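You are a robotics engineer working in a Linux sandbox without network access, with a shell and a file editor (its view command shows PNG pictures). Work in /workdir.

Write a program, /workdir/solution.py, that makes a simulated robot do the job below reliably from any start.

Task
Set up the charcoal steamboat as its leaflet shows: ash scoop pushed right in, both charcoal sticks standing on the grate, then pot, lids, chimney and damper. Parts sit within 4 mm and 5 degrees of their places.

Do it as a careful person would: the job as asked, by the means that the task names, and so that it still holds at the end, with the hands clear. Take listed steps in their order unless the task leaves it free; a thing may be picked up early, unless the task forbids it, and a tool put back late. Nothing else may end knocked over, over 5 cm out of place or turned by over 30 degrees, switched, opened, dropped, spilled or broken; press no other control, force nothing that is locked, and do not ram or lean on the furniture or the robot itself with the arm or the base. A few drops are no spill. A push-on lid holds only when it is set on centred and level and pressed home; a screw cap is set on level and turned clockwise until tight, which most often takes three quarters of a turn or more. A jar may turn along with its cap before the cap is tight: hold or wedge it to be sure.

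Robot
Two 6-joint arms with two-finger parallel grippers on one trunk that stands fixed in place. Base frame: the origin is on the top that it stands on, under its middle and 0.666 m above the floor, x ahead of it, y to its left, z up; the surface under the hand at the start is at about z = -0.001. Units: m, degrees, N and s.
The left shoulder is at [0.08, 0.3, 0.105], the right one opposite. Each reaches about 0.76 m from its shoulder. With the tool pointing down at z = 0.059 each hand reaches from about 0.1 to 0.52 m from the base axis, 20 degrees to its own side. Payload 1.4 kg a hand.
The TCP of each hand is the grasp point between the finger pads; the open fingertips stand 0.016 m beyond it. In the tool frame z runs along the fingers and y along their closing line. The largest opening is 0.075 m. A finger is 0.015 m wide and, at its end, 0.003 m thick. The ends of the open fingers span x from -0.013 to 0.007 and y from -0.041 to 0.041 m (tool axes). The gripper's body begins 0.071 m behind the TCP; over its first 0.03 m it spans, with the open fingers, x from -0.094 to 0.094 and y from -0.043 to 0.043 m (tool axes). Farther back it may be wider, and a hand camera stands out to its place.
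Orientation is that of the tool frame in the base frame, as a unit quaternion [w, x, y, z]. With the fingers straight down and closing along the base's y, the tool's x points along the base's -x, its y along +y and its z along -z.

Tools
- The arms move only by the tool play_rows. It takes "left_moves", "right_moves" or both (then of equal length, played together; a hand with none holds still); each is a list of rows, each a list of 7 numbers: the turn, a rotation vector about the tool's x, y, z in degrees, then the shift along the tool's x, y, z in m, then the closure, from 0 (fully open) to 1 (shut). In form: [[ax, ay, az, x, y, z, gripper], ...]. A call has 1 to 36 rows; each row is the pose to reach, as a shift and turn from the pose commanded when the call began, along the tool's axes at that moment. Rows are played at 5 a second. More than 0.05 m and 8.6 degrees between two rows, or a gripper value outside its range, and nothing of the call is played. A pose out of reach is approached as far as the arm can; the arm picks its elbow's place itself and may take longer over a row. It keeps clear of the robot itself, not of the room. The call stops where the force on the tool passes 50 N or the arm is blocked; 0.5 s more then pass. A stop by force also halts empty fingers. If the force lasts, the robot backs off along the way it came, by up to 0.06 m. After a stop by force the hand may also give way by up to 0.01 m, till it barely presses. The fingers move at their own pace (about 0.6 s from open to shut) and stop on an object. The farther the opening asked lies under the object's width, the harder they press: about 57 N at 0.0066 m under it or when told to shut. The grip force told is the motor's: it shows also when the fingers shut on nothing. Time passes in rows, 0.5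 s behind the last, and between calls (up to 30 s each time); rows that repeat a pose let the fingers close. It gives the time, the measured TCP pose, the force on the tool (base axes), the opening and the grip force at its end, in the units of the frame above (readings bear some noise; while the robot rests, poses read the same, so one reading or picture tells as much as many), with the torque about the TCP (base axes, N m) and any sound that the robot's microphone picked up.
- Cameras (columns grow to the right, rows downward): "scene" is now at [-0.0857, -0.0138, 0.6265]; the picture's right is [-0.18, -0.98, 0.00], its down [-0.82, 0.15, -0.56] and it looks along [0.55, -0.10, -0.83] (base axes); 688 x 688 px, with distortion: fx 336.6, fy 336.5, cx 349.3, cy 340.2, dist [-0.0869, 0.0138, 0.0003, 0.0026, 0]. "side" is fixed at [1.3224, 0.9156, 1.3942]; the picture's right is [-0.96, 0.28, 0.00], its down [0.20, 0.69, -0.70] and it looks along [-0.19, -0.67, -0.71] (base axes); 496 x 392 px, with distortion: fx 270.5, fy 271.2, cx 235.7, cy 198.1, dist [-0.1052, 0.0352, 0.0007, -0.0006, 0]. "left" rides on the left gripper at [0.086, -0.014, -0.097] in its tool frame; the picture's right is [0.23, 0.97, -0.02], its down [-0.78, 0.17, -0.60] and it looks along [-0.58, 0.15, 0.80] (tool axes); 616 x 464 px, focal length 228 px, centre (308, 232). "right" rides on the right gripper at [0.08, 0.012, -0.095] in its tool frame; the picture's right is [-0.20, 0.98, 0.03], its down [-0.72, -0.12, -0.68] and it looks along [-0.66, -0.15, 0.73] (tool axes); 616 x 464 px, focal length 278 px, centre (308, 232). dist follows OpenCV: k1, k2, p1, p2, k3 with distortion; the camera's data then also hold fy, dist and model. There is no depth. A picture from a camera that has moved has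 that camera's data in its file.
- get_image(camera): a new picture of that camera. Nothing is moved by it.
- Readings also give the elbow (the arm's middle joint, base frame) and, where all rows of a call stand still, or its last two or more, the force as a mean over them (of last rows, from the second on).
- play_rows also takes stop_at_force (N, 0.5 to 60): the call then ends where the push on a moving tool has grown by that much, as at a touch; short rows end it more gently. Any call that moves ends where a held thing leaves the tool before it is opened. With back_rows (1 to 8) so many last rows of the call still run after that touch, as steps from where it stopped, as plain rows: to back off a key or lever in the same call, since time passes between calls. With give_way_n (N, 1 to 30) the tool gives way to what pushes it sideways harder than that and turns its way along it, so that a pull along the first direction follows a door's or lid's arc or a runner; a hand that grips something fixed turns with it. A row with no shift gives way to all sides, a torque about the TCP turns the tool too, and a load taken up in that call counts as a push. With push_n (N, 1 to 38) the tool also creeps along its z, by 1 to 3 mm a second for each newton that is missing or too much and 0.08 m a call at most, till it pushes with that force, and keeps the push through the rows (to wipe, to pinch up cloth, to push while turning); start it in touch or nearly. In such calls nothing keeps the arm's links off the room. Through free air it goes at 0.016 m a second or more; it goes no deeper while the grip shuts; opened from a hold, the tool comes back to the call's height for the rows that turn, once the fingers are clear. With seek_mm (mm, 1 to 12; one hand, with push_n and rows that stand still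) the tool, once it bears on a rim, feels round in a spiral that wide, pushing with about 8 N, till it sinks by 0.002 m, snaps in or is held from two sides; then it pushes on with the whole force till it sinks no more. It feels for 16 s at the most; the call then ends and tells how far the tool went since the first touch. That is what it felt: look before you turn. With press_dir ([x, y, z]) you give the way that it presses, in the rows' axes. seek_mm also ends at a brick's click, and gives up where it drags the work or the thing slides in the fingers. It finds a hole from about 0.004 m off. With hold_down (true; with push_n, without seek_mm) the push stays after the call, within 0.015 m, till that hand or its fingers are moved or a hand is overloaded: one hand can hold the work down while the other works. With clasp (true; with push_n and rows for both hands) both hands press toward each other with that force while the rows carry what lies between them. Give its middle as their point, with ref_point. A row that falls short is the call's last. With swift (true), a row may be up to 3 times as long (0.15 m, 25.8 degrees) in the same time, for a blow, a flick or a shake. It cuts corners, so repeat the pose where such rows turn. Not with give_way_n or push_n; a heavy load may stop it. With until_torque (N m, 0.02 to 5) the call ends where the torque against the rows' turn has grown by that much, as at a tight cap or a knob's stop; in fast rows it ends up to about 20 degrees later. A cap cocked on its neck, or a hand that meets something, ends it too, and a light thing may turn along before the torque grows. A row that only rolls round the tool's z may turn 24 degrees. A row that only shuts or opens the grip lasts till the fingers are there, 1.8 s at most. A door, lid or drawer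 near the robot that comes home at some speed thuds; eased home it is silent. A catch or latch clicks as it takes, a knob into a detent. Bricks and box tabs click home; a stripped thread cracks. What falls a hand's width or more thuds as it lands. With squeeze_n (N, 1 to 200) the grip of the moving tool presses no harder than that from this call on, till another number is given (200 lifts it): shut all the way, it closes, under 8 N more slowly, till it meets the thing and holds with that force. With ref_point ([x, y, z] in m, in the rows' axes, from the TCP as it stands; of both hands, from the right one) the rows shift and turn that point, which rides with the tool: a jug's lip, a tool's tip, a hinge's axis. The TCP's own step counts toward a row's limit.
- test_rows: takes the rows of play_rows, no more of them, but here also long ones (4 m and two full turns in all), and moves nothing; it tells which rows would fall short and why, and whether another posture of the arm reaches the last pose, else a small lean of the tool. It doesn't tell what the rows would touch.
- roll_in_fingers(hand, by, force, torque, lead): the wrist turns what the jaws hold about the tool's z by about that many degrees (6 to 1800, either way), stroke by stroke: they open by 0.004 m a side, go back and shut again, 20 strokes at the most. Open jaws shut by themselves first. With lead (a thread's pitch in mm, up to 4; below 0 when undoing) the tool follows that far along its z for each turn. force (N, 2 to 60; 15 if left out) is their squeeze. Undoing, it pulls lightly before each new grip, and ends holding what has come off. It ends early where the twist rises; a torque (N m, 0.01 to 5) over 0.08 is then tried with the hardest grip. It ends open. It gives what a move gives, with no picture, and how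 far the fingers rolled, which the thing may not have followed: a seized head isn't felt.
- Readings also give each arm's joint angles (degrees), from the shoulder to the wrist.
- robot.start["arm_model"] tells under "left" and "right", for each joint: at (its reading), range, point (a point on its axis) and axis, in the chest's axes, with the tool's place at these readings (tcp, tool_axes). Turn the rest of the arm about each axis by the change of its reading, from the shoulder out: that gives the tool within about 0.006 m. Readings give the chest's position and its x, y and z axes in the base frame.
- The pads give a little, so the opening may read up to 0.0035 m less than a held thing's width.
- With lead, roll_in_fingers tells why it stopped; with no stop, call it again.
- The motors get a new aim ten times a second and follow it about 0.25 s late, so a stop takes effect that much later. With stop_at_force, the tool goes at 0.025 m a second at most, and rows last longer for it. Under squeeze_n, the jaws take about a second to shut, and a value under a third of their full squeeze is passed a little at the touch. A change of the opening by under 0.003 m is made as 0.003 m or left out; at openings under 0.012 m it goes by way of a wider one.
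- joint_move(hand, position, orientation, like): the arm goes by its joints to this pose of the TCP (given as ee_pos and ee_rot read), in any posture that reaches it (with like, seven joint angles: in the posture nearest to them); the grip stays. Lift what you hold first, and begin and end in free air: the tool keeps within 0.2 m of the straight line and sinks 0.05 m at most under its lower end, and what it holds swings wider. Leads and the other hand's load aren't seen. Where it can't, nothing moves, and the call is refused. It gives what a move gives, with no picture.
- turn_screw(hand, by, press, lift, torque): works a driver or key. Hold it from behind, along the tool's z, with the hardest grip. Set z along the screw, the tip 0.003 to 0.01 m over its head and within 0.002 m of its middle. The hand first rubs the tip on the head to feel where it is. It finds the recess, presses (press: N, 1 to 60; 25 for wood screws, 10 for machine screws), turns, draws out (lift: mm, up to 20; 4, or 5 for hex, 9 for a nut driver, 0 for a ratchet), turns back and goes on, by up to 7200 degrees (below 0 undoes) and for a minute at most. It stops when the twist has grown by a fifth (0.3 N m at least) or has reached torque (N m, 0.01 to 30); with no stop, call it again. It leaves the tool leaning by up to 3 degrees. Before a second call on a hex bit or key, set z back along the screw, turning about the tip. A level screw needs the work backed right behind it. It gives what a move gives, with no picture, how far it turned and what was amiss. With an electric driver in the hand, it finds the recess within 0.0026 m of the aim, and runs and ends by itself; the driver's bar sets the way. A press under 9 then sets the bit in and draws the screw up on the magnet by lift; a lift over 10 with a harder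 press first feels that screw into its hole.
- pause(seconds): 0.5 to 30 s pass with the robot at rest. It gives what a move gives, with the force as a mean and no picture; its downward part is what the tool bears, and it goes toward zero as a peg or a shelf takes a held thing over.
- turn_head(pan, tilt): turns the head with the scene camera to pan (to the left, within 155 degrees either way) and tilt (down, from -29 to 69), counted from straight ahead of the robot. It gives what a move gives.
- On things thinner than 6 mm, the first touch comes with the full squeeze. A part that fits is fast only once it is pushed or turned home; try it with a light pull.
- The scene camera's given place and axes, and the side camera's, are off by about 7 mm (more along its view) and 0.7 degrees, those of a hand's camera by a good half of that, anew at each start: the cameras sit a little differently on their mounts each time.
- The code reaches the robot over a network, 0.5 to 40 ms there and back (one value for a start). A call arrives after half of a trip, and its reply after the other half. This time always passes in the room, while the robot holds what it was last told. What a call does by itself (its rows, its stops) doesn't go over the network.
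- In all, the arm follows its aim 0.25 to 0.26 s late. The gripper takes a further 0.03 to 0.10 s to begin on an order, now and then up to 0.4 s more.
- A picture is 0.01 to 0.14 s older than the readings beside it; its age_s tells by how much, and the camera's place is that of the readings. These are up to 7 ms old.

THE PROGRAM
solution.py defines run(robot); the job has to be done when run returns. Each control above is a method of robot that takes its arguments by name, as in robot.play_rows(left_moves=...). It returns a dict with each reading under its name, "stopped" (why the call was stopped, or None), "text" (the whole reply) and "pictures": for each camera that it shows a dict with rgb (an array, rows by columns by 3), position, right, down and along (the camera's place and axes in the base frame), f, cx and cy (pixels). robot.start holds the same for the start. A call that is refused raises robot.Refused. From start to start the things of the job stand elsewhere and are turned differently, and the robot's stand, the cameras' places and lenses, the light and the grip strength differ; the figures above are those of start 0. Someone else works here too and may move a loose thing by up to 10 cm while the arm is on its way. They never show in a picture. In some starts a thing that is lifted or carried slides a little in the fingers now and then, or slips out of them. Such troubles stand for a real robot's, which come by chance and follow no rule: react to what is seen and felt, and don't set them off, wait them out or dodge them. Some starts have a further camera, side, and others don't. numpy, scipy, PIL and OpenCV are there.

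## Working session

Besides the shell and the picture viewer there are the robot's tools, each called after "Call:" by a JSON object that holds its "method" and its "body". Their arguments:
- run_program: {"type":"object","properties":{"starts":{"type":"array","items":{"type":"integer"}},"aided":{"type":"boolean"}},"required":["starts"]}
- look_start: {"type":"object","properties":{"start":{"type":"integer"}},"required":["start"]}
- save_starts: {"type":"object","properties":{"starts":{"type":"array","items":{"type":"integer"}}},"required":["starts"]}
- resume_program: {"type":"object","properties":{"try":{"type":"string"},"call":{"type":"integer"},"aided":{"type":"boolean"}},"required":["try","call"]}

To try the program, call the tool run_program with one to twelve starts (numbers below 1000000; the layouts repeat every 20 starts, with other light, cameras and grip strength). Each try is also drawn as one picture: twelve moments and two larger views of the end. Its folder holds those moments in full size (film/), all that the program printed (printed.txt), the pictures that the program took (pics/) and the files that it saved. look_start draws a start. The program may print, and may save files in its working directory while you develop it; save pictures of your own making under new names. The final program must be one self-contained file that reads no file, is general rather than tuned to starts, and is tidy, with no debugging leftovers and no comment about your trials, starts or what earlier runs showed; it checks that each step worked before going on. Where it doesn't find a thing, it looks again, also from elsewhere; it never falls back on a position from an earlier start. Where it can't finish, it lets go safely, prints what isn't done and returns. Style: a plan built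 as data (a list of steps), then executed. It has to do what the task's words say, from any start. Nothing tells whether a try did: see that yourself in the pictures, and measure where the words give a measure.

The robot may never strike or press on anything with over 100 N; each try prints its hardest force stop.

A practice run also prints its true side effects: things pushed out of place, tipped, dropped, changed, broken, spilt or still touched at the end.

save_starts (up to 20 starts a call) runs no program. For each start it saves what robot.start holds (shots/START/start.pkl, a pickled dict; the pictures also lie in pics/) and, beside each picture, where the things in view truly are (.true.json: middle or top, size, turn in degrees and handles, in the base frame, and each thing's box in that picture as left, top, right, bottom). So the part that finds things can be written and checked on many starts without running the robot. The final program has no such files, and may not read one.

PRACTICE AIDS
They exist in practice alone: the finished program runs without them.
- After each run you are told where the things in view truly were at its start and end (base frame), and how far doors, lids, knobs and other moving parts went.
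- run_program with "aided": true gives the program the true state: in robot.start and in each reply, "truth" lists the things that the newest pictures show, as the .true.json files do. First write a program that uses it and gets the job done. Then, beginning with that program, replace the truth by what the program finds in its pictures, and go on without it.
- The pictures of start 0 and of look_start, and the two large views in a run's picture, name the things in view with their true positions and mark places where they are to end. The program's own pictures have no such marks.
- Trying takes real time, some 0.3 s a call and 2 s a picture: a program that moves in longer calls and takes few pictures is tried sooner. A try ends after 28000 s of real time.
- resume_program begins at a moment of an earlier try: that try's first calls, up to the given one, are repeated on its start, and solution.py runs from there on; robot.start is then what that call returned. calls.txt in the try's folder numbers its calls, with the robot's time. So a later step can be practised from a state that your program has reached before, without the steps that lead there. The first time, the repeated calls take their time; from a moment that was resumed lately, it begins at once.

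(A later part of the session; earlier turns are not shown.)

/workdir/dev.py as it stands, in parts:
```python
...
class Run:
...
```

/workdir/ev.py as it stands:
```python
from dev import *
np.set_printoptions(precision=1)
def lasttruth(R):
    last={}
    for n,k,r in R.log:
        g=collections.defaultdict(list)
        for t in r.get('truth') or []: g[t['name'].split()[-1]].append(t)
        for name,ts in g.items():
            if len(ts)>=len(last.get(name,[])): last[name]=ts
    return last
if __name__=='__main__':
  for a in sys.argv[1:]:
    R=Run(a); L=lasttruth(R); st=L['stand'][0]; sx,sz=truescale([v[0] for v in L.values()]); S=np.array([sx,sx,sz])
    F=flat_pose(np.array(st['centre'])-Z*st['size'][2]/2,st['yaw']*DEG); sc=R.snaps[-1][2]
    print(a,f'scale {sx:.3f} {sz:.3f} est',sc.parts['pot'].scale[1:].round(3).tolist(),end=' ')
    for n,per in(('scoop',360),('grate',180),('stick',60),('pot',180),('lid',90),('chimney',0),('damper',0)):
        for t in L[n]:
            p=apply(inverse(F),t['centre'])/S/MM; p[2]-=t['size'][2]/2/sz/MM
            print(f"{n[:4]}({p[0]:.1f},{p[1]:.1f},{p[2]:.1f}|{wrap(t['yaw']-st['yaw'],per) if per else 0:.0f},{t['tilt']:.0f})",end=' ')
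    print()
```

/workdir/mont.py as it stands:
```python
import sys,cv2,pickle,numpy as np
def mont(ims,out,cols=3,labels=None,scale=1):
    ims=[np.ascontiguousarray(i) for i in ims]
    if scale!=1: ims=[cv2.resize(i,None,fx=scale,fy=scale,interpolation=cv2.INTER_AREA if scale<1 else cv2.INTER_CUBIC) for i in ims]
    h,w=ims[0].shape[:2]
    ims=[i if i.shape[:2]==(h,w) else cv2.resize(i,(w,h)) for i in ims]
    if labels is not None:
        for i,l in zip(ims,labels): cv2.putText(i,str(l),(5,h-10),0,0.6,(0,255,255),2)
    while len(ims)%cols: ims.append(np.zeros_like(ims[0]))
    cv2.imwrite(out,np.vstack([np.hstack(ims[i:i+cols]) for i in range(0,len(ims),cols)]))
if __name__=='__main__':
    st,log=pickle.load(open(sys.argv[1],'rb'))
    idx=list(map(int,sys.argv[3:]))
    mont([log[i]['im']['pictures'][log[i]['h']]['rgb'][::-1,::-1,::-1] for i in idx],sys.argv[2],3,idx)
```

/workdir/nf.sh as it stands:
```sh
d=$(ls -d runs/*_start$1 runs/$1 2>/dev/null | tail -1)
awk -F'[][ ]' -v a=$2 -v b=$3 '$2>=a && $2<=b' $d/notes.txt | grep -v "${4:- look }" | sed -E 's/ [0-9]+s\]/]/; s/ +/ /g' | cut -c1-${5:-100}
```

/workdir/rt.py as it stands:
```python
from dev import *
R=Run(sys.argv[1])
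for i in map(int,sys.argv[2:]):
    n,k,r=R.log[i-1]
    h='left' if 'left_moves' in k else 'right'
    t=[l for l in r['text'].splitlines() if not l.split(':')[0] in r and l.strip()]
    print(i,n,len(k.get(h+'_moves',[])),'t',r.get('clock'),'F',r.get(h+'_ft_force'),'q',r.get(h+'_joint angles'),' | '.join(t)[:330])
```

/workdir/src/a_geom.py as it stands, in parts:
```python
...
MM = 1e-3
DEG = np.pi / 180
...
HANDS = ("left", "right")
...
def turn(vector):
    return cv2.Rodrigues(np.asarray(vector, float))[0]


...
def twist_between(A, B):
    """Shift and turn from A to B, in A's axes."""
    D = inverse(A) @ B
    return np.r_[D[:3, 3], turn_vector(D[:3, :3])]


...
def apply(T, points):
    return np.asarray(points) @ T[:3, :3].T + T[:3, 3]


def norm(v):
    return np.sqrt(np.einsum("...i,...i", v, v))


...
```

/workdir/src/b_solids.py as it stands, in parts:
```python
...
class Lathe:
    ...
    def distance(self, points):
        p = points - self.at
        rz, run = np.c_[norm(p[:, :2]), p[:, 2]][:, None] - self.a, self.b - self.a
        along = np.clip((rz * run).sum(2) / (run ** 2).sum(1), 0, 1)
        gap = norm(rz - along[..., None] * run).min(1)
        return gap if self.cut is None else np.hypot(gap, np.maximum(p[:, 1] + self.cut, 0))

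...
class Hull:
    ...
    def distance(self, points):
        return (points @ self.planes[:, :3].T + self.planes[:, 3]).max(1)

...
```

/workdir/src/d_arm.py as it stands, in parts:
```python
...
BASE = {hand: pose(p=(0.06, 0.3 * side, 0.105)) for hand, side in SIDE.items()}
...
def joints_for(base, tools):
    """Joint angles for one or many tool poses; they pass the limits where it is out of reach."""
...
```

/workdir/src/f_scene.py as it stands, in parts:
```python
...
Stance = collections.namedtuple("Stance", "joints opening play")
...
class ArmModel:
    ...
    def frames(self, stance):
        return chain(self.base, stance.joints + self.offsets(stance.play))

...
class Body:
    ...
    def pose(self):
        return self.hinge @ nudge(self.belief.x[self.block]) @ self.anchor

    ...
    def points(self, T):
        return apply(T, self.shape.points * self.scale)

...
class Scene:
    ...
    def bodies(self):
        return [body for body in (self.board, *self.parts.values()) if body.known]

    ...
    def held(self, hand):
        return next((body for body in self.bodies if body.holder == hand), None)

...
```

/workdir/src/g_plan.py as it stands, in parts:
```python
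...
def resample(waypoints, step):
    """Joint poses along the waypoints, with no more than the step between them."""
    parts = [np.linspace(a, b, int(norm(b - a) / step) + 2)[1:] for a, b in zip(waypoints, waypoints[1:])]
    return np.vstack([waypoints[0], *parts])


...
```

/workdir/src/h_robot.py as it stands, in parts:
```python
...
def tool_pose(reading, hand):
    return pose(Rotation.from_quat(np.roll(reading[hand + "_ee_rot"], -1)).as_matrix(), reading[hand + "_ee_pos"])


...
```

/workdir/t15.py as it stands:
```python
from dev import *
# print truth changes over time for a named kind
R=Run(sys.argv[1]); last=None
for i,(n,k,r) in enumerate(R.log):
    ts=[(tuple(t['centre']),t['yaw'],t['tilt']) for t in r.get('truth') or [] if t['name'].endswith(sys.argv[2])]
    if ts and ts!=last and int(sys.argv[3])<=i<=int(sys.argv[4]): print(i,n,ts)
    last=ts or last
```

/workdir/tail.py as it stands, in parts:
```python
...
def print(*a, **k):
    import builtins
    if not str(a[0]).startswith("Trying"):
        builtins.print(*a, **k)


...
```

Call:
{"method": "run_program", "body": {"starts": [40,41,43,47,49,50,52,54], "aided": true}}

```text
start 40: the program ran to its end; ended at 520 s after 318 calls; force stops 0; side effects: none; picture: runs/018_start40/film.png
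truly, at the start (base frame, m): ash scoop middle [0.269, -0.216, 0.022], turned 79.0 degrees; fire grate middle [0.273, 0.08, 0.03], turned -53.0 degrees; charcoal stick middle [0.209, 0.199, 0.029], turned -32.0 degrees; charcoal stick middle [0.223, 0.254, 0.029], turned 128.0 degrees; steamboat pot middle [0.429, 0.127, 0.058], turned 64.0 degrees; half lid middle [0.423, -0.338, 0.021], turned 150.0 degrees; half lid middle [0.264, -0.363, 0.021], turned -88.0 degrees; chimney middle [0.484, -0.158, 0.042], turned 32.0 degrees; damper middle [0.471, -0.089, 0.025], turned 153.0 degrees; staff t-shirt middle [0.323, 0.432, 0.04], its own corners (two of the hem, then the upper outer ends) [[0.231, 0.425, 0.003], [0.333, 0.45, 0.001], [0.242, 0.309, 0.01], [0.257, 0.491, 0.0]], the middle of its top edge [0.428, 0.397, 0.004], 12% lying open; food tin middle [0.561, 0.398, 0.055], turned -12.0 degrees; steamboat board middle [0.358, -0.08, 0.005], turned -91.0 degrees; steamboat stand middle [0.307, -0.079, 0.042], turned -91.0 degrees; steamboat leaflet middle [0.627, -0.106, 0.113], turned -92.0 degrees; vacuum flask middle [0.064, -0.526, 0.126], turned 125.0 degrees
truly, at the end (base frame, m): ash scoop middle [0.269, -0.077, 0.032], turned -91.0 degrees; fire grate middle [0.305, -0.079, 0.069], turned -92.0 degrees; charcoal stick middle [0.307, -0.101, 0.072], turned -152.0 degrees; charcoal stick middle [0.306, -0.061, 0.072], turned -32.0 degrees; steamboat pot middle [0.307, -0.079, 0.115], turned 88.0 degrees; half lid middle [0.305, -0.125, 0.132], turned -1.0 degrees; half lid middle [0.309, -0.032, 0.132], turned 178.0 degrees; chimney middle [0.308, -0.079, 0.177], turned 1.0 degrees; damper middle [0.308, -0.078, 0.218], turned 90.0 degrees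; staff t-shirt middle [0.323, 0.432, 0.04], its own corners (two of the hem, then the upper outer ends) [[0.231, 0.425, 0.003], [0.333, 0.45, 0.001], [0.242, 0.309, 0.01], [0.257, 0.491, 0.0]], the middle of its top edge [0.428, 0.397, 0.004], 12% lying open; vacuum flask middle [0.064, -0.526, 0.126], turned 125.0 degrees; steamboat stand middle [0.307, -0.079, 0.042], turned -91.0 degrees; food tin middle [0.561, 0.398, 0.055], turned -12.0 degrees; steamboat board middle [0.358, -0.08, 0.005], turned -91.0 degrees; folded staff t-shirt middle [0.204, 0.695, 0.026], turned -93.0 degrees; folded staff t-shirt middle [0.198, 0.69, 0.008], turned -95.0 degrees
The steamboat is set up.
899 s real, 125 s cpu

start 41: the program ran to its end; ended at 513 s after 317 calls; force stops 0; side effects: none; picture: runs/018_start41/film.png
truly, at the start (base frame, m): ash scoop middle [0.291, -0.119, 0.021], turned 103.0 degrees; fire grate middle [0.232, 0.189, 0.03], turned 110.0 degrees; charcoal stick middle [0.23, 0.264, 0.029], turned -22.0 degrees; charcoal stick middle [0.218, 0.316, 0.029], turned 147.0 degrees; steamboat pot middle [0.408, 0.241, 0.063], turned -37.0 degrees; half lid middle [0.493, -0.329, 0.02], turned 25.0 degrees; half lid middle [0.325, -0.26, 0.02], turned 94.0 degrees; chimney middle [0.486, -0.205, 0.044], turned -95.0 degrees; damper middle [0.46, 0.022, 0.025], turned -178.0 degrees; staff t-shirt middle [0.275, 0.554, 0.04], its own corners (two of the hem, then the upper outer ends) [[0.179, 0.54, -0.002], [0.284, 0.574, -0.004], [0.202, 0.417, 0.007], [0.2, 0.611, -0.005]], the middle of its top edge [0.39, 0.529, -0.001], 12% lying open; steamboat stand middle [0.308, 0.01, 0.044], turned -86.0 degrees; steamboat board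 middle [0.363, 0.014, 0.001], turned -86.0 degrees; steamboat leaflet middle [0.645, 0.024, 0.127], turned -87.0 degrees
truly, at the end (base frame, m): ash scoop middle [0.268, 0.008, 0.032], turned -86.0 degrees; fire grate middle [0.307, 0.011, 0.076], turned 94.0 degrees; charcoal stick middle [0.307, 0.031, 0.08], turned -147.0 degrees; charcoal stick middle [0.31, -0.011, 0.08], turned -27.0 degrees; steamboat pot middle [0.307, 0.01, 0.13], turned -86.0 degrees; half lid middle [0.303, 0.06, 0.149], turned -177.0 degrees; half lid middle [0.312, -0.04, 0.149], turned 4.0 degrees; chimney middle [0.308, 0.009, 0.202], turned -122.0 degrees; damper middle [0.309, 0.009, 0.249], turned -87.0 degrees; staff t-shirt middle [0.275, 0.554, 0.04], its own corners (two of the hem, then the upper outer ends) [[0.179, 0.54, -0.002], [0.284, 0.574, -0.004], [0.202, 0.417, 0.007], [0.2, 0.611, -0.005]], the middle of its top edge [0.39, 0.529, -0.001], 12% lying open; steamboat stand middle [0.308, 0.01, 0.044], turned -86.0 degrees; steamboat board middle [0.363, 0.014, 0.001], turned -86.0 degrees
The steamboat is set up.
892 s real, 130 s cpu

start 43: the program ran to its end; ended at 575 s after 369 calls; force stops 0; side effects: none; picture: runs/018_start43/film.png
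truly, at the start (base frame, m): ash scoop middle [0.244, 0.002, 0.02], turned 88.0 degrees; fire grate middle [0.236, 0.297, 0.03], turned 41.0 degrees; charcoal stick middle [0.192, 0.357, 0.028], turned 27.0 degrees; charcoal stick middle [0.202, 0.409, 0.028], turned -78.0 degrees; steamboat pot middle [0.402, 0.319, 0.061], turned -113.0 degrees; half lid middle [0.391, -0.109, 0.02], turned 102.0 degrees; half lid middle [0.283, -0.126, 0.02], turned 87.0 degrees; chimney middle [0.442, 0.03, 0.043], turned 127.0 degrees; damper middle [0.428, 0.109, 0.024], turned -103.0 degrees; steamboat board middle [0.334, 0.123, 0.001], turned -92.0 degrees; steamboat stand middle [0.281, 0.125, 0.043], turned -92.0 degrees; steamboat leaflet middle [0.608, 0.119, 0.118], turned -92.0 degrees; staff t-shirt middle [0.3, 0.64, 0.038], its own corners (two of the hem, then the upper outer ends) [[0.208, 0.635, -0.001], [0.31, 0.658, -0.003], [0.219, 0.517, 0.007], [0.234, 0.7, -0.004]], the middle of its top edge [0.406, 0.606, 0.0], 12% lying open
truly, at the end (base frame, m): ash scoop middle [0.243, 0.125, 0.032], turned -92.0 degrees; fire grate middle [0.281, 0.123, 0.074], turned -92.0 degrees; charcoal stick middle [0.281, 0.103, 0.077], turned -150.0 degrees; charcoal stick middle [0.282, 0.144, 0.077], turned 88.0 degrees; steamboat pot middle [0.28, 0.125, 0.126], turned -93.0 degrees; half lid middle [0.281, 0.17, 0.145], turned 178.0 degrees; half lid middle [0.277, 0.077, 0.145], turned -3.0 degrees; chimney middle [0.28, 0.124, 0.196], turned 35.0 degrees; damper middle [0.281, 0.124, 0.241], turned -44.0 degrees; steamboat stand middle [0.281, 0.125, 0.043], turned -92.0 degrees; steamboat board middle [0.334, 0.123, 0.001], turned -92.0 degrees; staff t-shirt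 middle [0.3, 0.64, 0.038], its own corners (two of the hem, then the upper outer ends) [[0.208, 0.635, -0.001], [0.31, 0.658, -0.003], [0.219, 0.517, 0.007], [0.234, 0.7, -0.004]], the middle of its top edge [0.406, 0.606, 0.0], 12% lying open; peanuts jar middle [0.047, 0.554, 0.058], turned 41.0 degrees; steamboat leaflet middle [0.608, 0.119, 0.118], turned -92.0 degrees
The steamboat is set up.
1033 s real, 129 s cpu

start 47: the program ran to its end; ended at 574 s after 358 calls; force stops 0; side effects: none; picture: runs/018_start47/film.png
truly, at the start (base frame, m): ash scoop middle [0.206, 0.031, 0.018], turned 50.0 degrees; fire grate middle [0.366, 0.242, 0.026], turned -131.0 degrees; charcoal stick middle [0.334, 0.352, 0.015], turned 115.0 degrees; charcoal stick middle [0.43, 0.389, 0.025], turned 161.0 degrees; steamboat pot middle [0.526, 0.208, 0.053], turned -144.0 degrees; half lid middle [0.234, -0.199, 0.017], turned -33.0 degrees; half lid middle [0.11, -0.115, 0.017], turned 62.0 degrees; chimney middle [0.363, -0.1, 0.038], turned 96.0 degrees; damper middle [0.446, 0.064, 0.021], turned 133.0 degrees; oyster sauce bottle middle [0.238, -0.45, 0.102], turned -172.0 degrees; steamboat stand middle [0.299, 0.102, 0.038], turned -128.0 degrees; steamboat board middle [0.337, 0.072, 0.001], turned -128.0 degrees; staff t-shirt middle [0.61, 0.497, 0.035], its own corners (two of the hem, then the upper outer ends) [[0.534, 0.545, 0.0], [0.629, 0.505, -0.002], [0.474, 0.447, 0.007], [0.593, 0.582, -0.003]], the middle of its top edge [0.673, 0.408, 0.001], 12% lying open; steamboat leaflet middle [0.539, -0.087, 0.108], turned -128.0 degrees
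truly, at the end (base frame, m): ash scoop middle [0.268, 0.124, 0.028], turned -128.0 degrees; fire grate middle [0.299, 0.103, 0.065], turned -128.0 degrees; charcoal stick middle [0.312, 0.118, 0.068], turned -9.0 degrees; charcoal stick middle [0.285, 0.085, 0.068], turned -69.0 degrees; steamboat pot middle [0.297, 0.104, 0.11], turned -128.0 degrees; half lid middle [0.328, 0.141, 0.127], turned 142.0 degrees; half lid middle [0.27, 0.066, 0.127], turned -38.0 degrees; chimney middle [0.297, 0.104, 0.172], turned 118.0 degrees; damper middle [0.298, 0.104, 0.211], turned -113.0 degrees; oyster sauce bottle middle [0.238, -0.45, 0.102], turned -172.0 degrees; steamboat stand middle [0.299, 0.102, 0.038], turned -128.0 degrees; steamboat board middle [0.337, 0.072, 0.001], turned -128.0 degrees; steamboat leaflet middle [0.539, -0.087, 0.108], turned -128.0 degrees; staff t-shirt middle [0.61, 0.497, 0.035], its own corners (two of the hem, then the upper outer ends) [[0.534, 0.545, 0.0], [0.629, 0.505, -0.002], [0.474, 0.447, 0.007], [0.593, 0.582, -0.003]], the middle of its top edge [0.673, 0.408, 0.001], 12% lying open
The steamboat is set up.
997 s real, 182 s cpu

start 49: the program ran to its end; ended at 522 s after 306 calls; force stops 0; side effects: none; picture: runs/018_start49/film.png
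truly, at the start (base frame, m): ash scoop middle [0.293, -0.25, 0.025], turned 103.0 degrees; fire grate middle [0.251, 0.067, 0.035], turned 174.0 degrees; charcoal stick middle [0.185, 0.195, 0.033], turned -8.0 degrees; charcoal stick middle [0.126, 0.242, 0.013], turned -97.0 degrees; steamboat pot middle [0.425, 0.124, 0.069], turned -106.0 degrees; half lid middle [0.51, -0.396, 0.025], turned 112.0 degrees; half lid middle [0.348, -0.363, 0.025], turned -95.0 degrees; chimney middle [0.488, -0.163, 0.049], turned 115.0 degrees; damper middle [0.524, -0.06, 0.029], turned 1.0 degrees; staff t-shirt middle [0.266, 0.445, 0.044], its own corners (two of the hem, then the upper outer ends) [[0.17, 0.425, 0.004], [0.276, 0.465, 0.001], [0.198, 0.302, 0.011], [0.188, 0.499, 0.001]], the middle of its top edge [0.385, 0.423, 0.004], 12% lying open; steamboat stand middle [0.325, -0.106, 0.05], turned -84.0 degrees; steamboat board middle [0.378, -0.1, 0.005], turned -84.0 degrees; steamboat leaflet middle [0.661, -0.07, 0.132], turned -84.0 degrees; light soy bottle middle [0.694, -0.486, 0.135], turned -138.0 degrees; food tin middle [0.414, -0.655, 0.059], turned 42.0 degrees; oyster sauce bottle middle [0.172, -0.633, 0.134], turned -153.0 degrees
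truly, at the end (base frame, m): ash scoop middle [0.283, -0.11, 0.037], turned -84.0 degrees; charcoal stick middle [0.328, -0.129, 0.087], turned -84.0 degrees; charcoal stick middle [0.322, -0.087, 0.087], turned 155.0 degrees; steamboat pot middle [0.326, -0.106, 0.14], turned -83.0 degrees; half lid middle [0.319, -0.054, 0.16], turned -174.0 degrees; half lid middle [0.331, -0.158, 0.16], turned 6.0 degrees; chimney middle [0.327, -0.106, 0.216], turned 30.0 degrees; damper middle [0.327, -0.105, 0.265], turned -23.0 degrees; staff t-shirt middle [0.266, 0.445, 0.044], its own corners (two of the hem, then the upper outer ends) [[0.17, 0.425, 0.004], [0.276, 0.465, 0.001], [0.198, 0.302, 0.011], [0.188, 0.499, 0.001]], the middle of its top edge [0.385, 0.423, 0.004], 12% lying open; oyster sauce bottle middle [0.172, -0.633, 0.134], turned -153.0 degrees; steamboat stand middle [0.325, -0.106, 0.05], turned -84.0 degrees; steamboat board middle [0.378, -0.1, 0.005], turned -84.0 degrees; food tin middle [0.414, -0.655, 0.059], turned 42.0 degrees; folded staff t-shirt middle [0.065, 0.693, 0.029], turned -83.0 degrees; folded staff t-shirt middle [0.06, 0.686, 0.009], turned -85.0 degrees
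The steamboat is set up.
912 s real, 166 s cpu

start 50: the program ran to its end; ended at 540 s after 319 calls; force stops 0; side effects: none; picture: runs/018_start50/film.png
truly, at the start (base frame, m): ash scoop middle [0.302, -0.18, 0.024], turned -107.0 degrees; fire grate middle [0.276, 0.086, 0.034], turned -103.0 degrees; charcoal stick middle [0.181, 0.178, 0.021], turned -129.0 degrees; charcoal stick middle [0.221, 0.266, 0.032], turned -15.0 degrees; steamboat pot middle [0.437, 0.192, 0.066], turned 43.0 degrees; half lid middle [0.496, -0.337, 0.024], turned 112.0 degrees; half lid middle [0.328, -0.407, 0.024], turned -114.0 degrees; chimney middle [0.524, -0.161, 0.047], turned -138.0 degrees; damper middle [0.512, -0.065, 0.028], turned 90.0 degrees; staff t-shirt middle [0.318, 0.485, 0.044], its own corners (two of the hem, then the upper outer ends) [[0.22, 0.472, 0.004], [0.329, 0.506, 0.001], [0.239, 0.349, 0.011], [0.244, 0.545, 0.0]], the middle of its top edge [0.434, 0.456, 0.004], 12% lying open; steamboat stand middle [0.334, -0.065, 0.048], turned -88.0 degrees; steamboat board middle [0.39, -0.063, 0.005], turned -88.0 degrees; steamboat leaflet middle [0.674, -0.053, 0.127], turned -88.0 degrees
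truly, at the end (base frame, m): ash scoop middle [0.293, -0.067, 0.036], turned -88.0 degrees; fire grate middle [0.333, -0.065, 0.079], turned -88.0 degrees; charcoal stick middle [0.335, -0.085, 0.083], turned 152.0 degrees; charcoal stick middle [0.332, -0.044, 0.083], turned -149.0 degrees; steamboat pot middle [0.334, -0.064, 0.133], turned -89.0 degrees; half lid middle [0.331, -0.015, 0.153], turned -178.0 degrees; half lid middle [0.336, -0.115, 0.153], turned 2.0 degrees; chimney middle [0.335, -0.064, 0.207], turned -133.0 degrees; damper middle [0.336, -0.063, 0.254], turned 62.0 degrees; staff t-shirt middle [0.318, 0.485, 0.044], its own corners (two of the hem, then the upper outer ends) [[0.22, 0.472, 0.004], [0.329, 0.506, 0.001], [0.239, 0.349, 0.011], [0.244, 0.545, 0.0]], the middle of its top edge [0.434, 0.456, 0.004], 12% lying open; steamboat stand middle [0.334, -0.065, 0.048], turned -88.0 degrees; steamboat board middle [0.39, -0.063, 0.005], turned -88.0 degrees
The steamboat is set up.
898 s real, 132 s cpu

start 52: the program ran to its end; ended at 549 s after 350 calls; force stops 0; side effects: none; picture: runs/018_start52/film.png
truly, at the start (base frame, m): ash scoop middle [0.276, -0.187, 0.023], turned 77.0 degrees; fire grate middle [0.265, 0.1, 0.033], turned -112.0 degrees; charcoal stick middle [0.169, 0.202, 0.01], turned 94.0 degrees; charcoal stick middle [0.252, 0.24, 0.031], turned 107.0 degrees; steamboat pot middle [0.419, 0.152, 0.065], turned -35.0 degrees; half lid middle [0.408, -0.33, 0.023], turned -105.0 degrees; half lid middle [0.264, -0.325, 0.023], turned 61.0 degrees; chimney middle [0.449, -0.21, 0.046], turned 34.0 degrees; damper middle [0.471, -0.094, 0.027], turned 63.0 degrees; staff t-shirt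 middle [0.347, 0.435, 0.039], its own corners (two of the hem, then the upper outer ends) [[0.256, 0.433, 0.002], [0.358, 0.452, -0.001], [0.261, 0.317, 0.01], [0.285, 0.497, -0.001]], the middle of its top edge [0.45, 0.396, 0.002], 12% lying open; carton middle [0.595, 0.404, 0.074], turned -14.0 degrees; steamboat board middle [0.358, -0.077, 0.004], turned -94.0 degrees; steamboat stand middle [0.305, -0.073, 0.047], turned -94.0 degrees; light soy bottle middle [0.375, -0.584, 0.122], turned -169.0 degrees; steamboat leaflet middle [0.618, -0.097, 0.123], turned -94.0 degrees; peanuts jar middle [0.558, -0.569, 0.06], turned 60.0 degrees
truly, at the end (base frame, m): ash scoop middle [0.268, -0.07, 0.035], turned -95.0 degrees; fire grate middle [0.304, -0.073, 0.078], turned -94.0 degrees; charcoal stick middle [0.306, -0.054, 0.082], turned 24.0 degrees; charcoal stick middle [0.305, -0.093, 0.082], turned -34.0 degrees; steamboat pot middle [0.305, -0.072, 0.131], turned -94.0 degrees; half lid middle [0.301, -0.119, 0.15], turned -4.0 degrees; half lid middle [0.31, -0.026, 0.15], turned 176.0 degrees; chimney middle [0.306, -0.072, 0.203], turned -31.0 degrees; damper middle [0.306, -0.072, 0.249], turned 30.0 degrees; staff t-shirt middle [0.347, 0.435, 0.039], its own corners (two of the hem, then the upper outer ends) [[0.256, 0.433, 0.002], [0.358, 0.452, -0.001], [0.261, 0.317, 0.01], [0.285, 0.497, -0.001]], the middle of its top edge [0.45, 0.396, 0.002], 12% lying open; light soy bottle middle [0.375, -0.584, 0.122], turned -169.0 degrees; steamboat stand middle [0.305, -0.073, 0.047], turned -94.0 degrees; carton middle [0.595, 0.404, 0.074], turned -14.0 degrees; steamboat board middle [0.358, -0.077, 0.004], turned -94.0 degrees; peanuts jar middle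 [0.558, -0.569, 0.06], turned 60.0 degrees; folded staff t-shirt middle [0.206, 0.694, 0.027], turned -93.0 degrees
The steamboat is set up.
973 s real, 157 s cpu

start 54: the program ran to its end; ended at 454 s after 290 calls; force stops 0; side effects: none; picture: runs/018_start54/film.png
truly, at the start (base frame, m): ash scoop middle [0.247, -0.238, 0.019], turned 68.0 degrees; fire grate middle [0.248, 0.046, 0.029], turned -35.0 degrees; charcoal stick middle [0.189, 0.165, 0.027], turned -28.0 degrees; charcoal stick middle [0.186, 0.227, 0.027], turned 79.0 degrees; steamboat pot middle [0.378, 0.137, 0.061], turned 58.0 degrees; half lid middle [0.432, -0.343, 0.018], turned 92.0 degrees; half lid middle [0.284, -0.367, 0.018], turned 85.0 degrees; chimney middle [0.416, -0.203, 0.042], turned 169.0 degrees; damper middle [0.434, -0.093, 0.023], turned 111.0 degrees; black vinegar bottle middle [0.491, 0.45, 0.119], turned 11.0 degrees; staff t-shirt middle [0.264, 0.415, 0.036], its own corners (two of the hem, then the upper outer ends) [[0.173, 0.404, -0.003], [0.273, 0.433, -0.005], [0.191, 0.288, 0.006], [0.196, 0.471, -0.006]], the middle of its top edge [0.372, 0.387, -0.002], 12% lying open; steamboat board middle [0.328, -0.097, -0.001], turned -88.0 degrees; steamboat stand middle [0.278, -0.099, 0.042], turned -88.0 degrees; steamboat leaflet middle [0.595, -0.093, 0.126], turned -88.0 degrees; light soy bottle middle [0.053, -0.529, 0.119], turned -124.0 degrees
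truly, at the end (base frame, m): ash scoop middle [0.241, -0.1, 0.031], turned -88.0 degrees; fire grate middle [0.278, -0.099, 0.074], turned -89.0 degrees; charcoal stick middle [0.279, -0.12, 0.078], turned -148.0 degrees; charcoal stick middle [0.276, -0.079, 0.078], turned 93.0 degrees; steamboat pot middle [0.278, -0.097, 0.128], turned 92.0 degrees; half lid middle [0.277, -0.05, 0.147], turned -178.0 degrees; half lid middle [0.281, -0.141, 0.147], turned 2.0 degrees; chimney middle [0.278, -0.096, 0.2], turned 110.0 degrees; damper middle [0.279, -0.095, 0.247], turned 51.0 degrees; staff t-shirt middle [0.264, 0.415, 0.036], its own corners (two of the hem, then the upper outer ends) [[0.173, 0.404, -0.003], [0.273, 0.433, -0.005], [0.191, 0.288, 0.006], [0.196, 0.471, -0.006]], the middle of its top edge [0.372, 0.387, -0.002], 12% lying open; black vinegar bottle middle [0.491, 0.45, 0.119], turned 11.0 degrees; light soy bottle middle [0.053, -0.529, 0.119], turned -124.0 degrees; steamboat stand middle [0.278, -0.099, 0.042], turned -88.0 degrees; steamboat board middle [0.328, -0.097, -0.001], turned -88.0 degrees; folded staff t-shirt middle [0.096, 0.659, 0.023], turned -87.0 degrees; folded staff t-shirt middle [0.091, 0.653, 0.003], turned -90.0 degrees
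The steamboat is set up.
804 s real, 110 s cpu
```

```bash
cd /workdir; python ev.py 40 41 43 47 49 50 52 54 | sed 's/scale.*\] //'; grep "TROUBLE\|RETREAT\|SUSPECT\|stopped" runs/018*/notes.txt | cut -c10-150
```

```text
40 scoo(-1.4,-40.1,11.6|0,0) grat(0.0,-2.1,45.3|-1,0) stic(23.2,0.4,50.5|-1,0) stic(-19.0,-1.4,50.5|-1,0) pot(-0.0,0.0,66.7|-1,0) lid(48.6,-1.3,128.3|0,0) lid(-49.6,1.2,128.3|-1,0) chim(-0.0,1.1,157.3|0,0) damp(-1.1,1.0,224.0|0,0) 
41 scoo(-0.8,-39.4,11.4|0,0) grat(-1.0,-0.9,45.6|0,0) stic(-20.7,0.5,51.5|-1,0) stic(20.7,0.5,51.5|-1,0) pot(-0.1,-1.0,67.4|0,0) lid(-49.4,-1.5,127.8|-1,0) lid(49.3,0.5,127.8|0,0) chim(1.0,-0.1,157.0|0,0) damp(1.0,0.9,222.9|0,0) 
43 scoo(1.4,-39.9,11.8|0,0) grat(2.1,0.1,45.1|0,0) stic(23.1,0.8,50.2|2,0) stic(-20.0,0.4,50.2|0,0) pot(0.0,-1.1,66.6|-1,0) lid(-47.3,-1.7,128.0|0,0) lid(50.6,-2.4,128.0|-1,0) chim(1.1,-1.0,157.2|0,0) damp(1.1,0.0,222.2|0,0) 
47 scoo(1.8,-39.7,11.7|0,0) grat(-0.8,-0.6,45.0|0,0) stic(-21.6,0.4,50.3|-1,0) stic(23.0,-0.6,50.3|-1,0) pot(-0.4,-2.9,66.1|0,0) lid(-50.8,-1.2,127.5|0,0) lid(48.4,-0.7,127.5|0,0) chim(-0.4,-2.9,156.7|0,0) damp(-1.0,-2.1,221.6|0,0) 
49 scoo(-0.4,-39.3,11.3|0,0) grat(1.0,0.8,44.6|0,0) stic(21.6,0.5,50.2|0,0) stic(-17.9,-0.9,50.2|-1,180) pot(0.1,0.9,66.6|1,0) lid(-48.8,-0.5,127.2|0,0) lid(48.8,0.5,127.2|0,0) chim(0.2,1.9,156.3|0,0) damp(-0.7,2.0,221.5|0,0) 
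50 scoo(0.6,-40.5,11.4|0,0) grat(-0.0,-1.0,44.4|0,0) stic(19.8,0.3,49.9|0,0) stic(-20.8,-1.2,49.9|-1,0) pot(-1.0,0.0,65.7|-1,0) lid(-49.4,-1.2,127.4|0,0) lid(49.4,0.3,127.4|0,0) chim(-1.0,1.0,157.5|0,0) damp(-1.9,2.0,222.6|0,0) 
52 scoo(-0.4,-39.4,11.5|-1,0) grat(0.1,-1.1,44.5|0,0) stic(-20.2,-0.3,50.5|-2,180) stic(21.2,1.5,50.5|0,0) pot(-1.1,-0.1,66.0|0,0) lid(49.1,-0.8,127.0|0,0) lid(-50.2,1.8,127.0|0,0) chim(-1.1,1.0,156.5|0,0) damp(-1.1,1.0,221.6|0,0) 
54 scoo(-0.3,-39.9,12.4|0,0) grat(0.0,0.0,45.6|-1,0) stic(22.7,0.3,51.5|0,0) stic(-21.6,-1.4,51.5|1,0) pot(-2.2,0.1,67.4|0,0) lid(-52.9,0.8,127.8|0,0) lid(45.4,1.7,127.8|0,0) chim(-3.2,0.1,157.0|0,0) damp(-4.3,1.2,222.9|0,0) 
start41/notes.txt:[200 509s]   SUSPECT second lid 0.2 22 True
start43/notes.txt:[283 775s] RETREAT [-6.3 10.7  8.6] [0. 0. 0.]
start47/notes.txt:[157 496s]   SUSPECT pot 0.3 110 True
start50/notes.txt:[27 84s]   SUSPECT scoop 0.0 133 True
start50/notes.txt:[27 85s] TROUBLE the scoop isn't where it was
```

```bash
cd /workdir && for s in 54 47; do a=$(grep "MOVE pot" runs/018_start$s/notes.txt | tail -1 | tr -d '[' | cut -d' ' -f1); b=$(grep "SITS? pot" runs/018_start$s/notes.txt | tail -1 | tr -d '[' | cut -d' ' -f1); sh nf.sh $s $((a+8)) $b " look \|MOVE"; python t15.py $s pot $((a+12)) $((b+200)); grep "SITS?" runs/018_start$s/notes.txt | tail -4; done; sh nf.sh 43 272 285
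```

```text
[157] opening 42.1 for 42.3
[158] glide left [ 0. 0. 40.] left [ 1.3 -2.3 2.4] 0.6
[163] glide left [ 5.2 -5.1 3.9] left [0. 0.1 4.3] 0.7
[164] glide left [ 0. 0.1 -30.1] left [ 0.4 -0.9 1.6] 0.5
[166] line up [-1.4 2.2 -2.6] 0.7
[167] glide left [ 1.2 -0.9 2.6] left [ 0.2 -0.4 2. ] 0.4
[169] line up [-0.7 1.1 -2.1] 0.4
[170] glide left [ 0.9 -0.4 2.1] left [ 0.5 -0.3 2.2] 0.5
[172] line up [-0.7 1.1 -2.2] 0.4
[173] glide left [ 0.9 -0.3 2.2] left [-0.2 -0.5 0.5] 0.2
[175] line up [ 0.3 0.3 -0.2] 0.3
[176] glide left [ 0.2 -0.4 -15.4] left [-0.2 -1.1 -1. ] 0.2
[178] sits? pot [ 0.6 1.3 -0.5] 0.3
[179] glide left [0. 0. 0.] left [ 0.8 -0.8 0.7] 0.3
[181] glide left [-0.1 -0. 48.5] left [-0.7 1.2 -2.5] 1.0
[183] SITS? pot [ 0.3 1.5 -0.4] 0.5
162 play_rows [((0.277, -0.097, 0.172), 92.0, 1)]
163 play_rows [((0.277, -0.097, 0.14), 92.0, 1)]
166 play_rows [((0.277, -0.098, 0.14), 92.0, 0)]
172 play_rows [((0.278, -0.098, 0.142), 92.0, 0)]
175 play_rows [((0.279, -0.097, 0.128), 92.0, 0)]
178 play_rows [((0.278, -0.097, 0.128), 92.0, 0)]
[208 553s] SITS? first lid [ 1.   1.8 -0.4] 0.3
[234 624s] SITS? second lid [0.6 1.6 0. ] 0.8
[259 716s] SITS? chimney [-0.1  0.4 -0.7] 0.1
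[288 796s] SITS? damper [0.6 1.7 0.9] 0.8
[183] glide left [-0.3 -0.4 2.4] left [-1.4 -0.2 0.6] 0.2
[185] opening 43.4 for 43.7
[186] glide left [ 0. 0. 40.] left [ 2. -0. 1.2] 0.6
[191] glide left [ 1.9 -1.1 -27.5] left [ 1.9 -1.9 0.1] 0.7
[193] line up [-3.3 2.4 -0.4] 0.8
[194] glide left [ 2.1 -2.1 0.4] left [ 1.6 -1.6 0.7] 0.5
[196] line up [-2.5 2.3 -0.6] 0.5
[197] glide left [ 1.7 -2. 0.6] left [ 1. -0.4 0.7] 0.2
[199] line up [-1.3 0.6 -1. ] 0.2
[200] glide left [ 1.3 -0.8 1. ] left [ 0.8 -0.6 0.8] 0.2
[202] line up [-1.3 0.6 -1. ] 0.2
[203] glide left [ 1.3 -0.8 -12.3] left [ 0.8 -0.5 -2.4] 0.3
[205] sits? pot [-1. 1.1 1.1] 0.2
[207] glide left [ 0. 0.1 41.1] left [-0.8 1.1 -1.2] 0.8
[209] SITS? pot [-0.6 1.3 -0.4] 0.3
187 play_rows [((0.296, 0.103, 0.15), -129.0, 1)]
190 play_rows [((0.296, 0.104, 0.122), -129.0, 0)]
193 play_rows [((0.296, 0.105, 0.122), -129.0, 0)]
196 play_rows [((0.297, 0.103, 0.122), -129.0, 0)]
202 play_rows [((0.297, 0.103, 0.112), -129.0, 0)]
205 play_rows [((0.297, 0.104, 0.11), -128.0, 0)]
[234 671s] SITS? second lid [ 1.1 -0.1  0.1] 0.6
[293 829s] SITS? first lid [0.6 0.1 0.1] 0.6
[326 910s] SITS? chimney [-0.8  0.7 -0.4] 0.4
[356 990s] SITS? damper [0.3 0.5 1.9] 1.2
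[272] glide left [ 1.7 0.5 -0.4] left [-0.3 -0. -0.8] 0.2
[274] opening 19.1 for 19.7
[275] glide left [ 0. 0. 40.] left [-1.3 0.6 2. ] 0.3
[280] glide left [-11.6 11.4 -11.4] left [ 9.3 -9.5 8.2] 3.7
[281] glide left [ 9.3 -9.5 -13.3] left [ 6.4 -8.2 3. ] 3.1
[283] line up [-6.3 10.7 -4.1] 4.0
[283] RETREAT [-6.3 10.7 8.6] [0. 0. 0.]
[284] glide left [-3.3 0.6 16.4] left [ 8.5 -8.5 5.4] 3.3
```

```bash
cd /workdir && sh nf.sh 43 262 312 " look " 140; python rt.py 43 275 277 280 281; python t15.py 43 lid 274 286 | cut -c1-120; python - <<'E'
from dev import *
R=Run(43)
for i in range(274,282):
    n,k,r=R.log[i]
    if n=='get_image': (h,p),=r['pictures'].items(); print(i+1,h,np.array(p['position']))
    else: print(i+1,joints_for(BASE['left'],tool_pose(r,'left'))/DEG,r['left_ee_pos'],r['right_ee_pos'])
for s in R.snaps:
    if s[0]==0 and 274<s[1]<285: print(s[1],s[3][0][2]['left'].joints/DEG)
E
```

```text
[262] SITS? first lid [-0. -0.8 -0. ] 0.2
[262] MOVE second lid left cost 1.3 to [285. 128.2 124.7] tilt 30.0 width 19.7 slant 0.1 0.0
[267] glide left [ 2.4 -0.7 -6.1] left [0.2 0.2 0.5] 0.4
[268] glide left [ 0.1 0.2 -29.5] left [ 0.2 -0.5 -0.7] 0.2
[270] glide left [ 1.7 0.4 -0.5] left [ 0.6 -0.1 -0.2] 0.3
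[272] glide left [ 1.7 0.5 -0.4] left [-0.3 -0. -0.8] 0.2
[274] opening 19.1 for 19.7
[275] glide left [ 0. 0. 40.] left [-1.3 0.6 2. ] 0.3
[280] glide left [-11.6 11.4 -11.4] left [ 9.3 -9.5 8.2] 3.7
[281] glide left [ 9.3 -9.5 -13.3] left [ 6.4 -8.2 3. ] 3.1
[283] line up [-6.3 10.7 -4.1] 4.0
[283] RETREAT [-6.3 10.7 8.6] [0. 0. 0.]
[284] glide left [-3.3 0.6 16.4] left [ 8.5 -8.5 5.4] 3.3
[287] glide left [ 18.3 -17.4 13.5] left [ 2. -1.8 0.3] 0.5
[288] glide left [ 2. -1.8 -21.1] left [ 2.6 -0.7 0.5] 0.7
[290] line up [-2.5 1.1 -0.7] 0.8
[291] glide left [ 2.2 -1. 0.5] left [ 1.6 -2. 1. ] 0.5
[293] line up [-2.2 1. -1.1] 0.6
[294] glide left [ 1.9 -1. 1. ] left [-0. -0. 0.8] 0.4
[296] line up [-0. -0.4 -0.6] 0.4
[297] glide left [-0.2 0.3 -6.2] left [-0.2 0.6 0.3] 0.5
[299] line up [ 0.4 -0.4 -0.3] 0.5
[300] glide left [-0.3 0.4 -6.9] left [ 0.3 0.1 -1.2] 0.3
[302] sits? second lid [-0.5 -1.3 -0.3] 0.1
[304] glide left [ 0. 0. 34.1] left [-2.4 1.2 0.5] 0.8
[306] SITS? second lid [-0.5 -1.3 -0.3] 0.3
[306] MOVE chimney left cost 0.4 to [283.4 127. 153.7] tilt 40.0 width 41.3 slant 0.2 0.0
[311] glide left [ -0.3 -0.8 -10.3] left [-0.2 0.7 -0.4] 0.5
[312] glide left [ -0.3 0.8 -30.4] left [0.1 0.7 0.4] 0.3
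275 play_rows 8 t 424.8 F [-0.7, 0.6, -2.2] q [46.4, 44.2, 0.0, 57.2, 51.9, 73.9, -25.2] 
277 play_rows 24 t 431.5 F [0.3, -0.5, 8.0] q [31.7, -19.8, 0.0, 106.7, 62.5, 103.1, 29.1] 
280 play_rows 6 t 434.1 F [1.3, 0.0, 1.0] q [33.3, -22.3, 0.0, 111.4, 65.2, 107.1, 27.4] 
281 play_rows 9 t 436.5 F [0.2, 0.1, 4.4] q [33.9, -23.0, 0.0, 115.9, 60.9, 108.0, 27.7] 
274 play_rows [((0.392, -0.11, 0.057), 102.0, 0), ((0.279, 0.078, 0.145), -1.0, 0)]
276 play_rows [((0.294, 0.16, 0.191), 180.0, 5), ((0.279, 0.078, 0.145), -1.0, 0)]
279 play_rows [((0.273, 0.183, 0.17), -178.0, 9), ((0.28, 0.077, 0.145), -1.0, 0)]
280 play_rows [((0.276, 0.181, 0.154), -179.0, 4), ((0.279, 0.076, 0.145), -3.0, 0)]
283 play_rows [((0.263, 0.19, 0.164), -179.0, 7), ((0.277, 0.077, 0.145), -3.0, 0)]
286 play_rows [((0.279, 0.173, 0.179), 178.0, 1), ((0.277, 0.077, 0.145), -3.0, 0)]
275 [-46.39  44.2  -32.75 -38.18 -15.97 -25.13] [0.4041, -0.1014, 0.0731] [0.2001, -0.0463, 0.1656]
276 left [0.36 0.01 0.12]
277 [-31.7  -19.82  16.76 -27.56  13.1   29.17] [0.2913, 0.1769, 0.1996] [0.2001, -0.0463, 0.1656]
278 left [0.17 0.16 0.24]
279 right [ 0.1  -0.06  0.23]
280 [-33.31 -22.25  21.4  -24.73  17.04  27.4 ] [0.27, 0.1971, 0.1807] [0.2001, -0.0463, 0.1656]
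281 [-33.87 -23.01  25.89 -29.09  17.95  27.64] [0.2727, 0.1955, 0.1645] [0.2001, -0.0463, 0.1656]
282 left [0.15 0.18 0.2 ]
276 [-46.4   44.23 -32.84 -38.09 -16.13 -25.22]
279 [-31.78 -19.87  16.74 -27.56  13.09  29.17]
283 [-33.91 -22.98  25.82 -29.11  17.97  27.69]
```

```bash
cd /workdir && cat > t28.py <<'E'
from dev import *
np.set_printoptions(precision=0)
# clearance along commanded rows of loaded travels
def work(name):
    R=Run(name); out=[name]
    for i,(n,k,r) in enumerate(R.log):
        if n!='play_rows' or 'stop_at_force' in k: continue
        sn=[j for j,s in enumerate(R.snaps) if s[1]<=i and s[0]==1]
        if not sn: continue
        sc=R.snaps[sn[-1]][2]
        for h in HANDS:
            b=sc.held(h); rows=k.get(h+'_moves')
            if b and rows and len(rows)>10 and rows[-1][6]==1:
                prev=[l for l in R.log[:i] if l[0]=='play_rows'][-1]
                T=np.array([tool_pose(prev[2],h)@pose(turn(np.array(x[:3])*DEG),x[3:6]) for x in rows])
                arm=sc.arms[h]; tools=arm.frames(Stance(resample(joints_for(BASE[h],T),DEG),0,arm.play))[6]
                g=np.array([[o.distance(o.pose,b.points(t@b.pose)).min() for o in sc.bodies[1:] if o is not b] for t in tools]).min(1)/MM
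                j=g.argmin(); e=twist_between(T[-1],tool_pose(r,h))
                out.append(f'{b.name.split()[-1][:2]}{i+1}:{g[0]:.0f}/{g.min():.0f}@{norm((tools[j]-tools[-1])[:3,3])/MM:.0f}/{g[-1]:.0f} e{norm(e[:3])/MM:.0f}')
                if i+1==277 and name=='43': print(g[-25:]); print(np.array([apply(t@b.pose,b.shape.middle) for t in tools[-25::3]])/MM)
    print(*out)
for a in sys.argv[1:]: work(a)
E
python t28.py 43 40 41 47 49 50 52 54
```

```text
[9. 8. 8. 7. 6. 5. 4. 3. 2. 1. 0. 0. 1. 0. 0. 1. 0. 1. 3. 5. 7. 7. 8. 8. 8.]
[[315. 133. 194.]
 [312. 139. 192.]
 [308. 145. 189.]
 [304. 151. 186.]
 [301. 157. 183.]
 [297. 163. 180.]
 [293. 168. 177.]
 [290. 173. 173.]
 [288. 176. 172.]]
43 sc39:38/17@0/17 e4 gr98:20/20@183/25 e2 st122:27/18@0/18 e1 st154:106/35@0/35 e4 po215:61/18@0/18 e5 li246:36/28@214/38 e2 li247:38/10@0/10 e1 li277:62/0@29/8 e15 ch317:41/28@253/60 e3 da351:59/20@0/20 e3
40 sc36:51/36@142/70 e1 gr75:26/22@0/22 e3 st105:33/6@30/13 e2 st133:117/13@0/13 e3 po161:67/14@0/14 e4 li200:43/22@46/24 e1 li201:24/8@8/8 e1 li227:72/64@0/64 e2 li252:64/8@0/8 e3 ch278:33/18@0/18 e3 da304:62/18@0/18 e1
41 sc37:42/27@157/66 e1 gr87:23/23@199/26 e1 st110:27/12@11/12 e4 st145:53/16@0/16 e1 po172:81/18@0/18 e5 li204:46/9@0/9 e3 li234:39/35@350/41 e5 li235:38/6@0/6 e4 ch265:87/19@0/19 e3 da302:52/23@0/23 e4
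47 sc37:36/31@0/31 e4 gr83:24/22@0/22 e2 st106:61/14@0/14 e1 st134:109/12@0/12 e3 da161:26/25@220/51 e3 po188:68/19@0/19 e4 li221:41/9@0/9 e2 li247:43/10@103/37 e2 li272:36/8@0/8 e3 ch305:64/16@0/16 e2 da338:50/18@0/18 e2
49 sc35:49/27@185/47 e2 gr81:35/26@0/26 e2 st105:37/18@2/18 e3 st132:180/17@0/17 e3 po163:64/18@0/18 e8 li198:44/10@14/11 e4 li226:88/11@0/11 e3 ch255:43/21@5/21 e4 da283:85/15@44/24 e1
50 sc53:55/16@0/16 e2 gr98:25/24@0/24 e3 st124:67/17@0/17 e2 st151:81/17@0/17 e2 po178:81/25@0/25 e14 li210:54/7@17/9 e3 li240:83/9@0/9 e3 ch271:56/22@0/22 e3 da299:79/22@0/22 e2
52 sc35:35/25@228/75 e4 sc59:71/15@0/15 e3 gr104:30/22@0/22 e3 st136:48/14@5/15 e2 st167:92/11@39/15 e4 po201:76/20@0/20 e6 li240:18/8@13/10 e3 li268:68/9@0/9 e2 ch295:75/19@6/19 e0 da327:73/20@0/20 e3
54 sc36:38/28@0/28 e2 gr78:10/10@158/24 e0 st102:40/15@5/16 e3 st131:100/12@0/12 e3 po160:74/14@0/14 e7 li195:67/8@0/8 e3 li219:36/9@0/9 e2 ch245:61/17@0/17 e3 da270:65/19@0/19 e2
```

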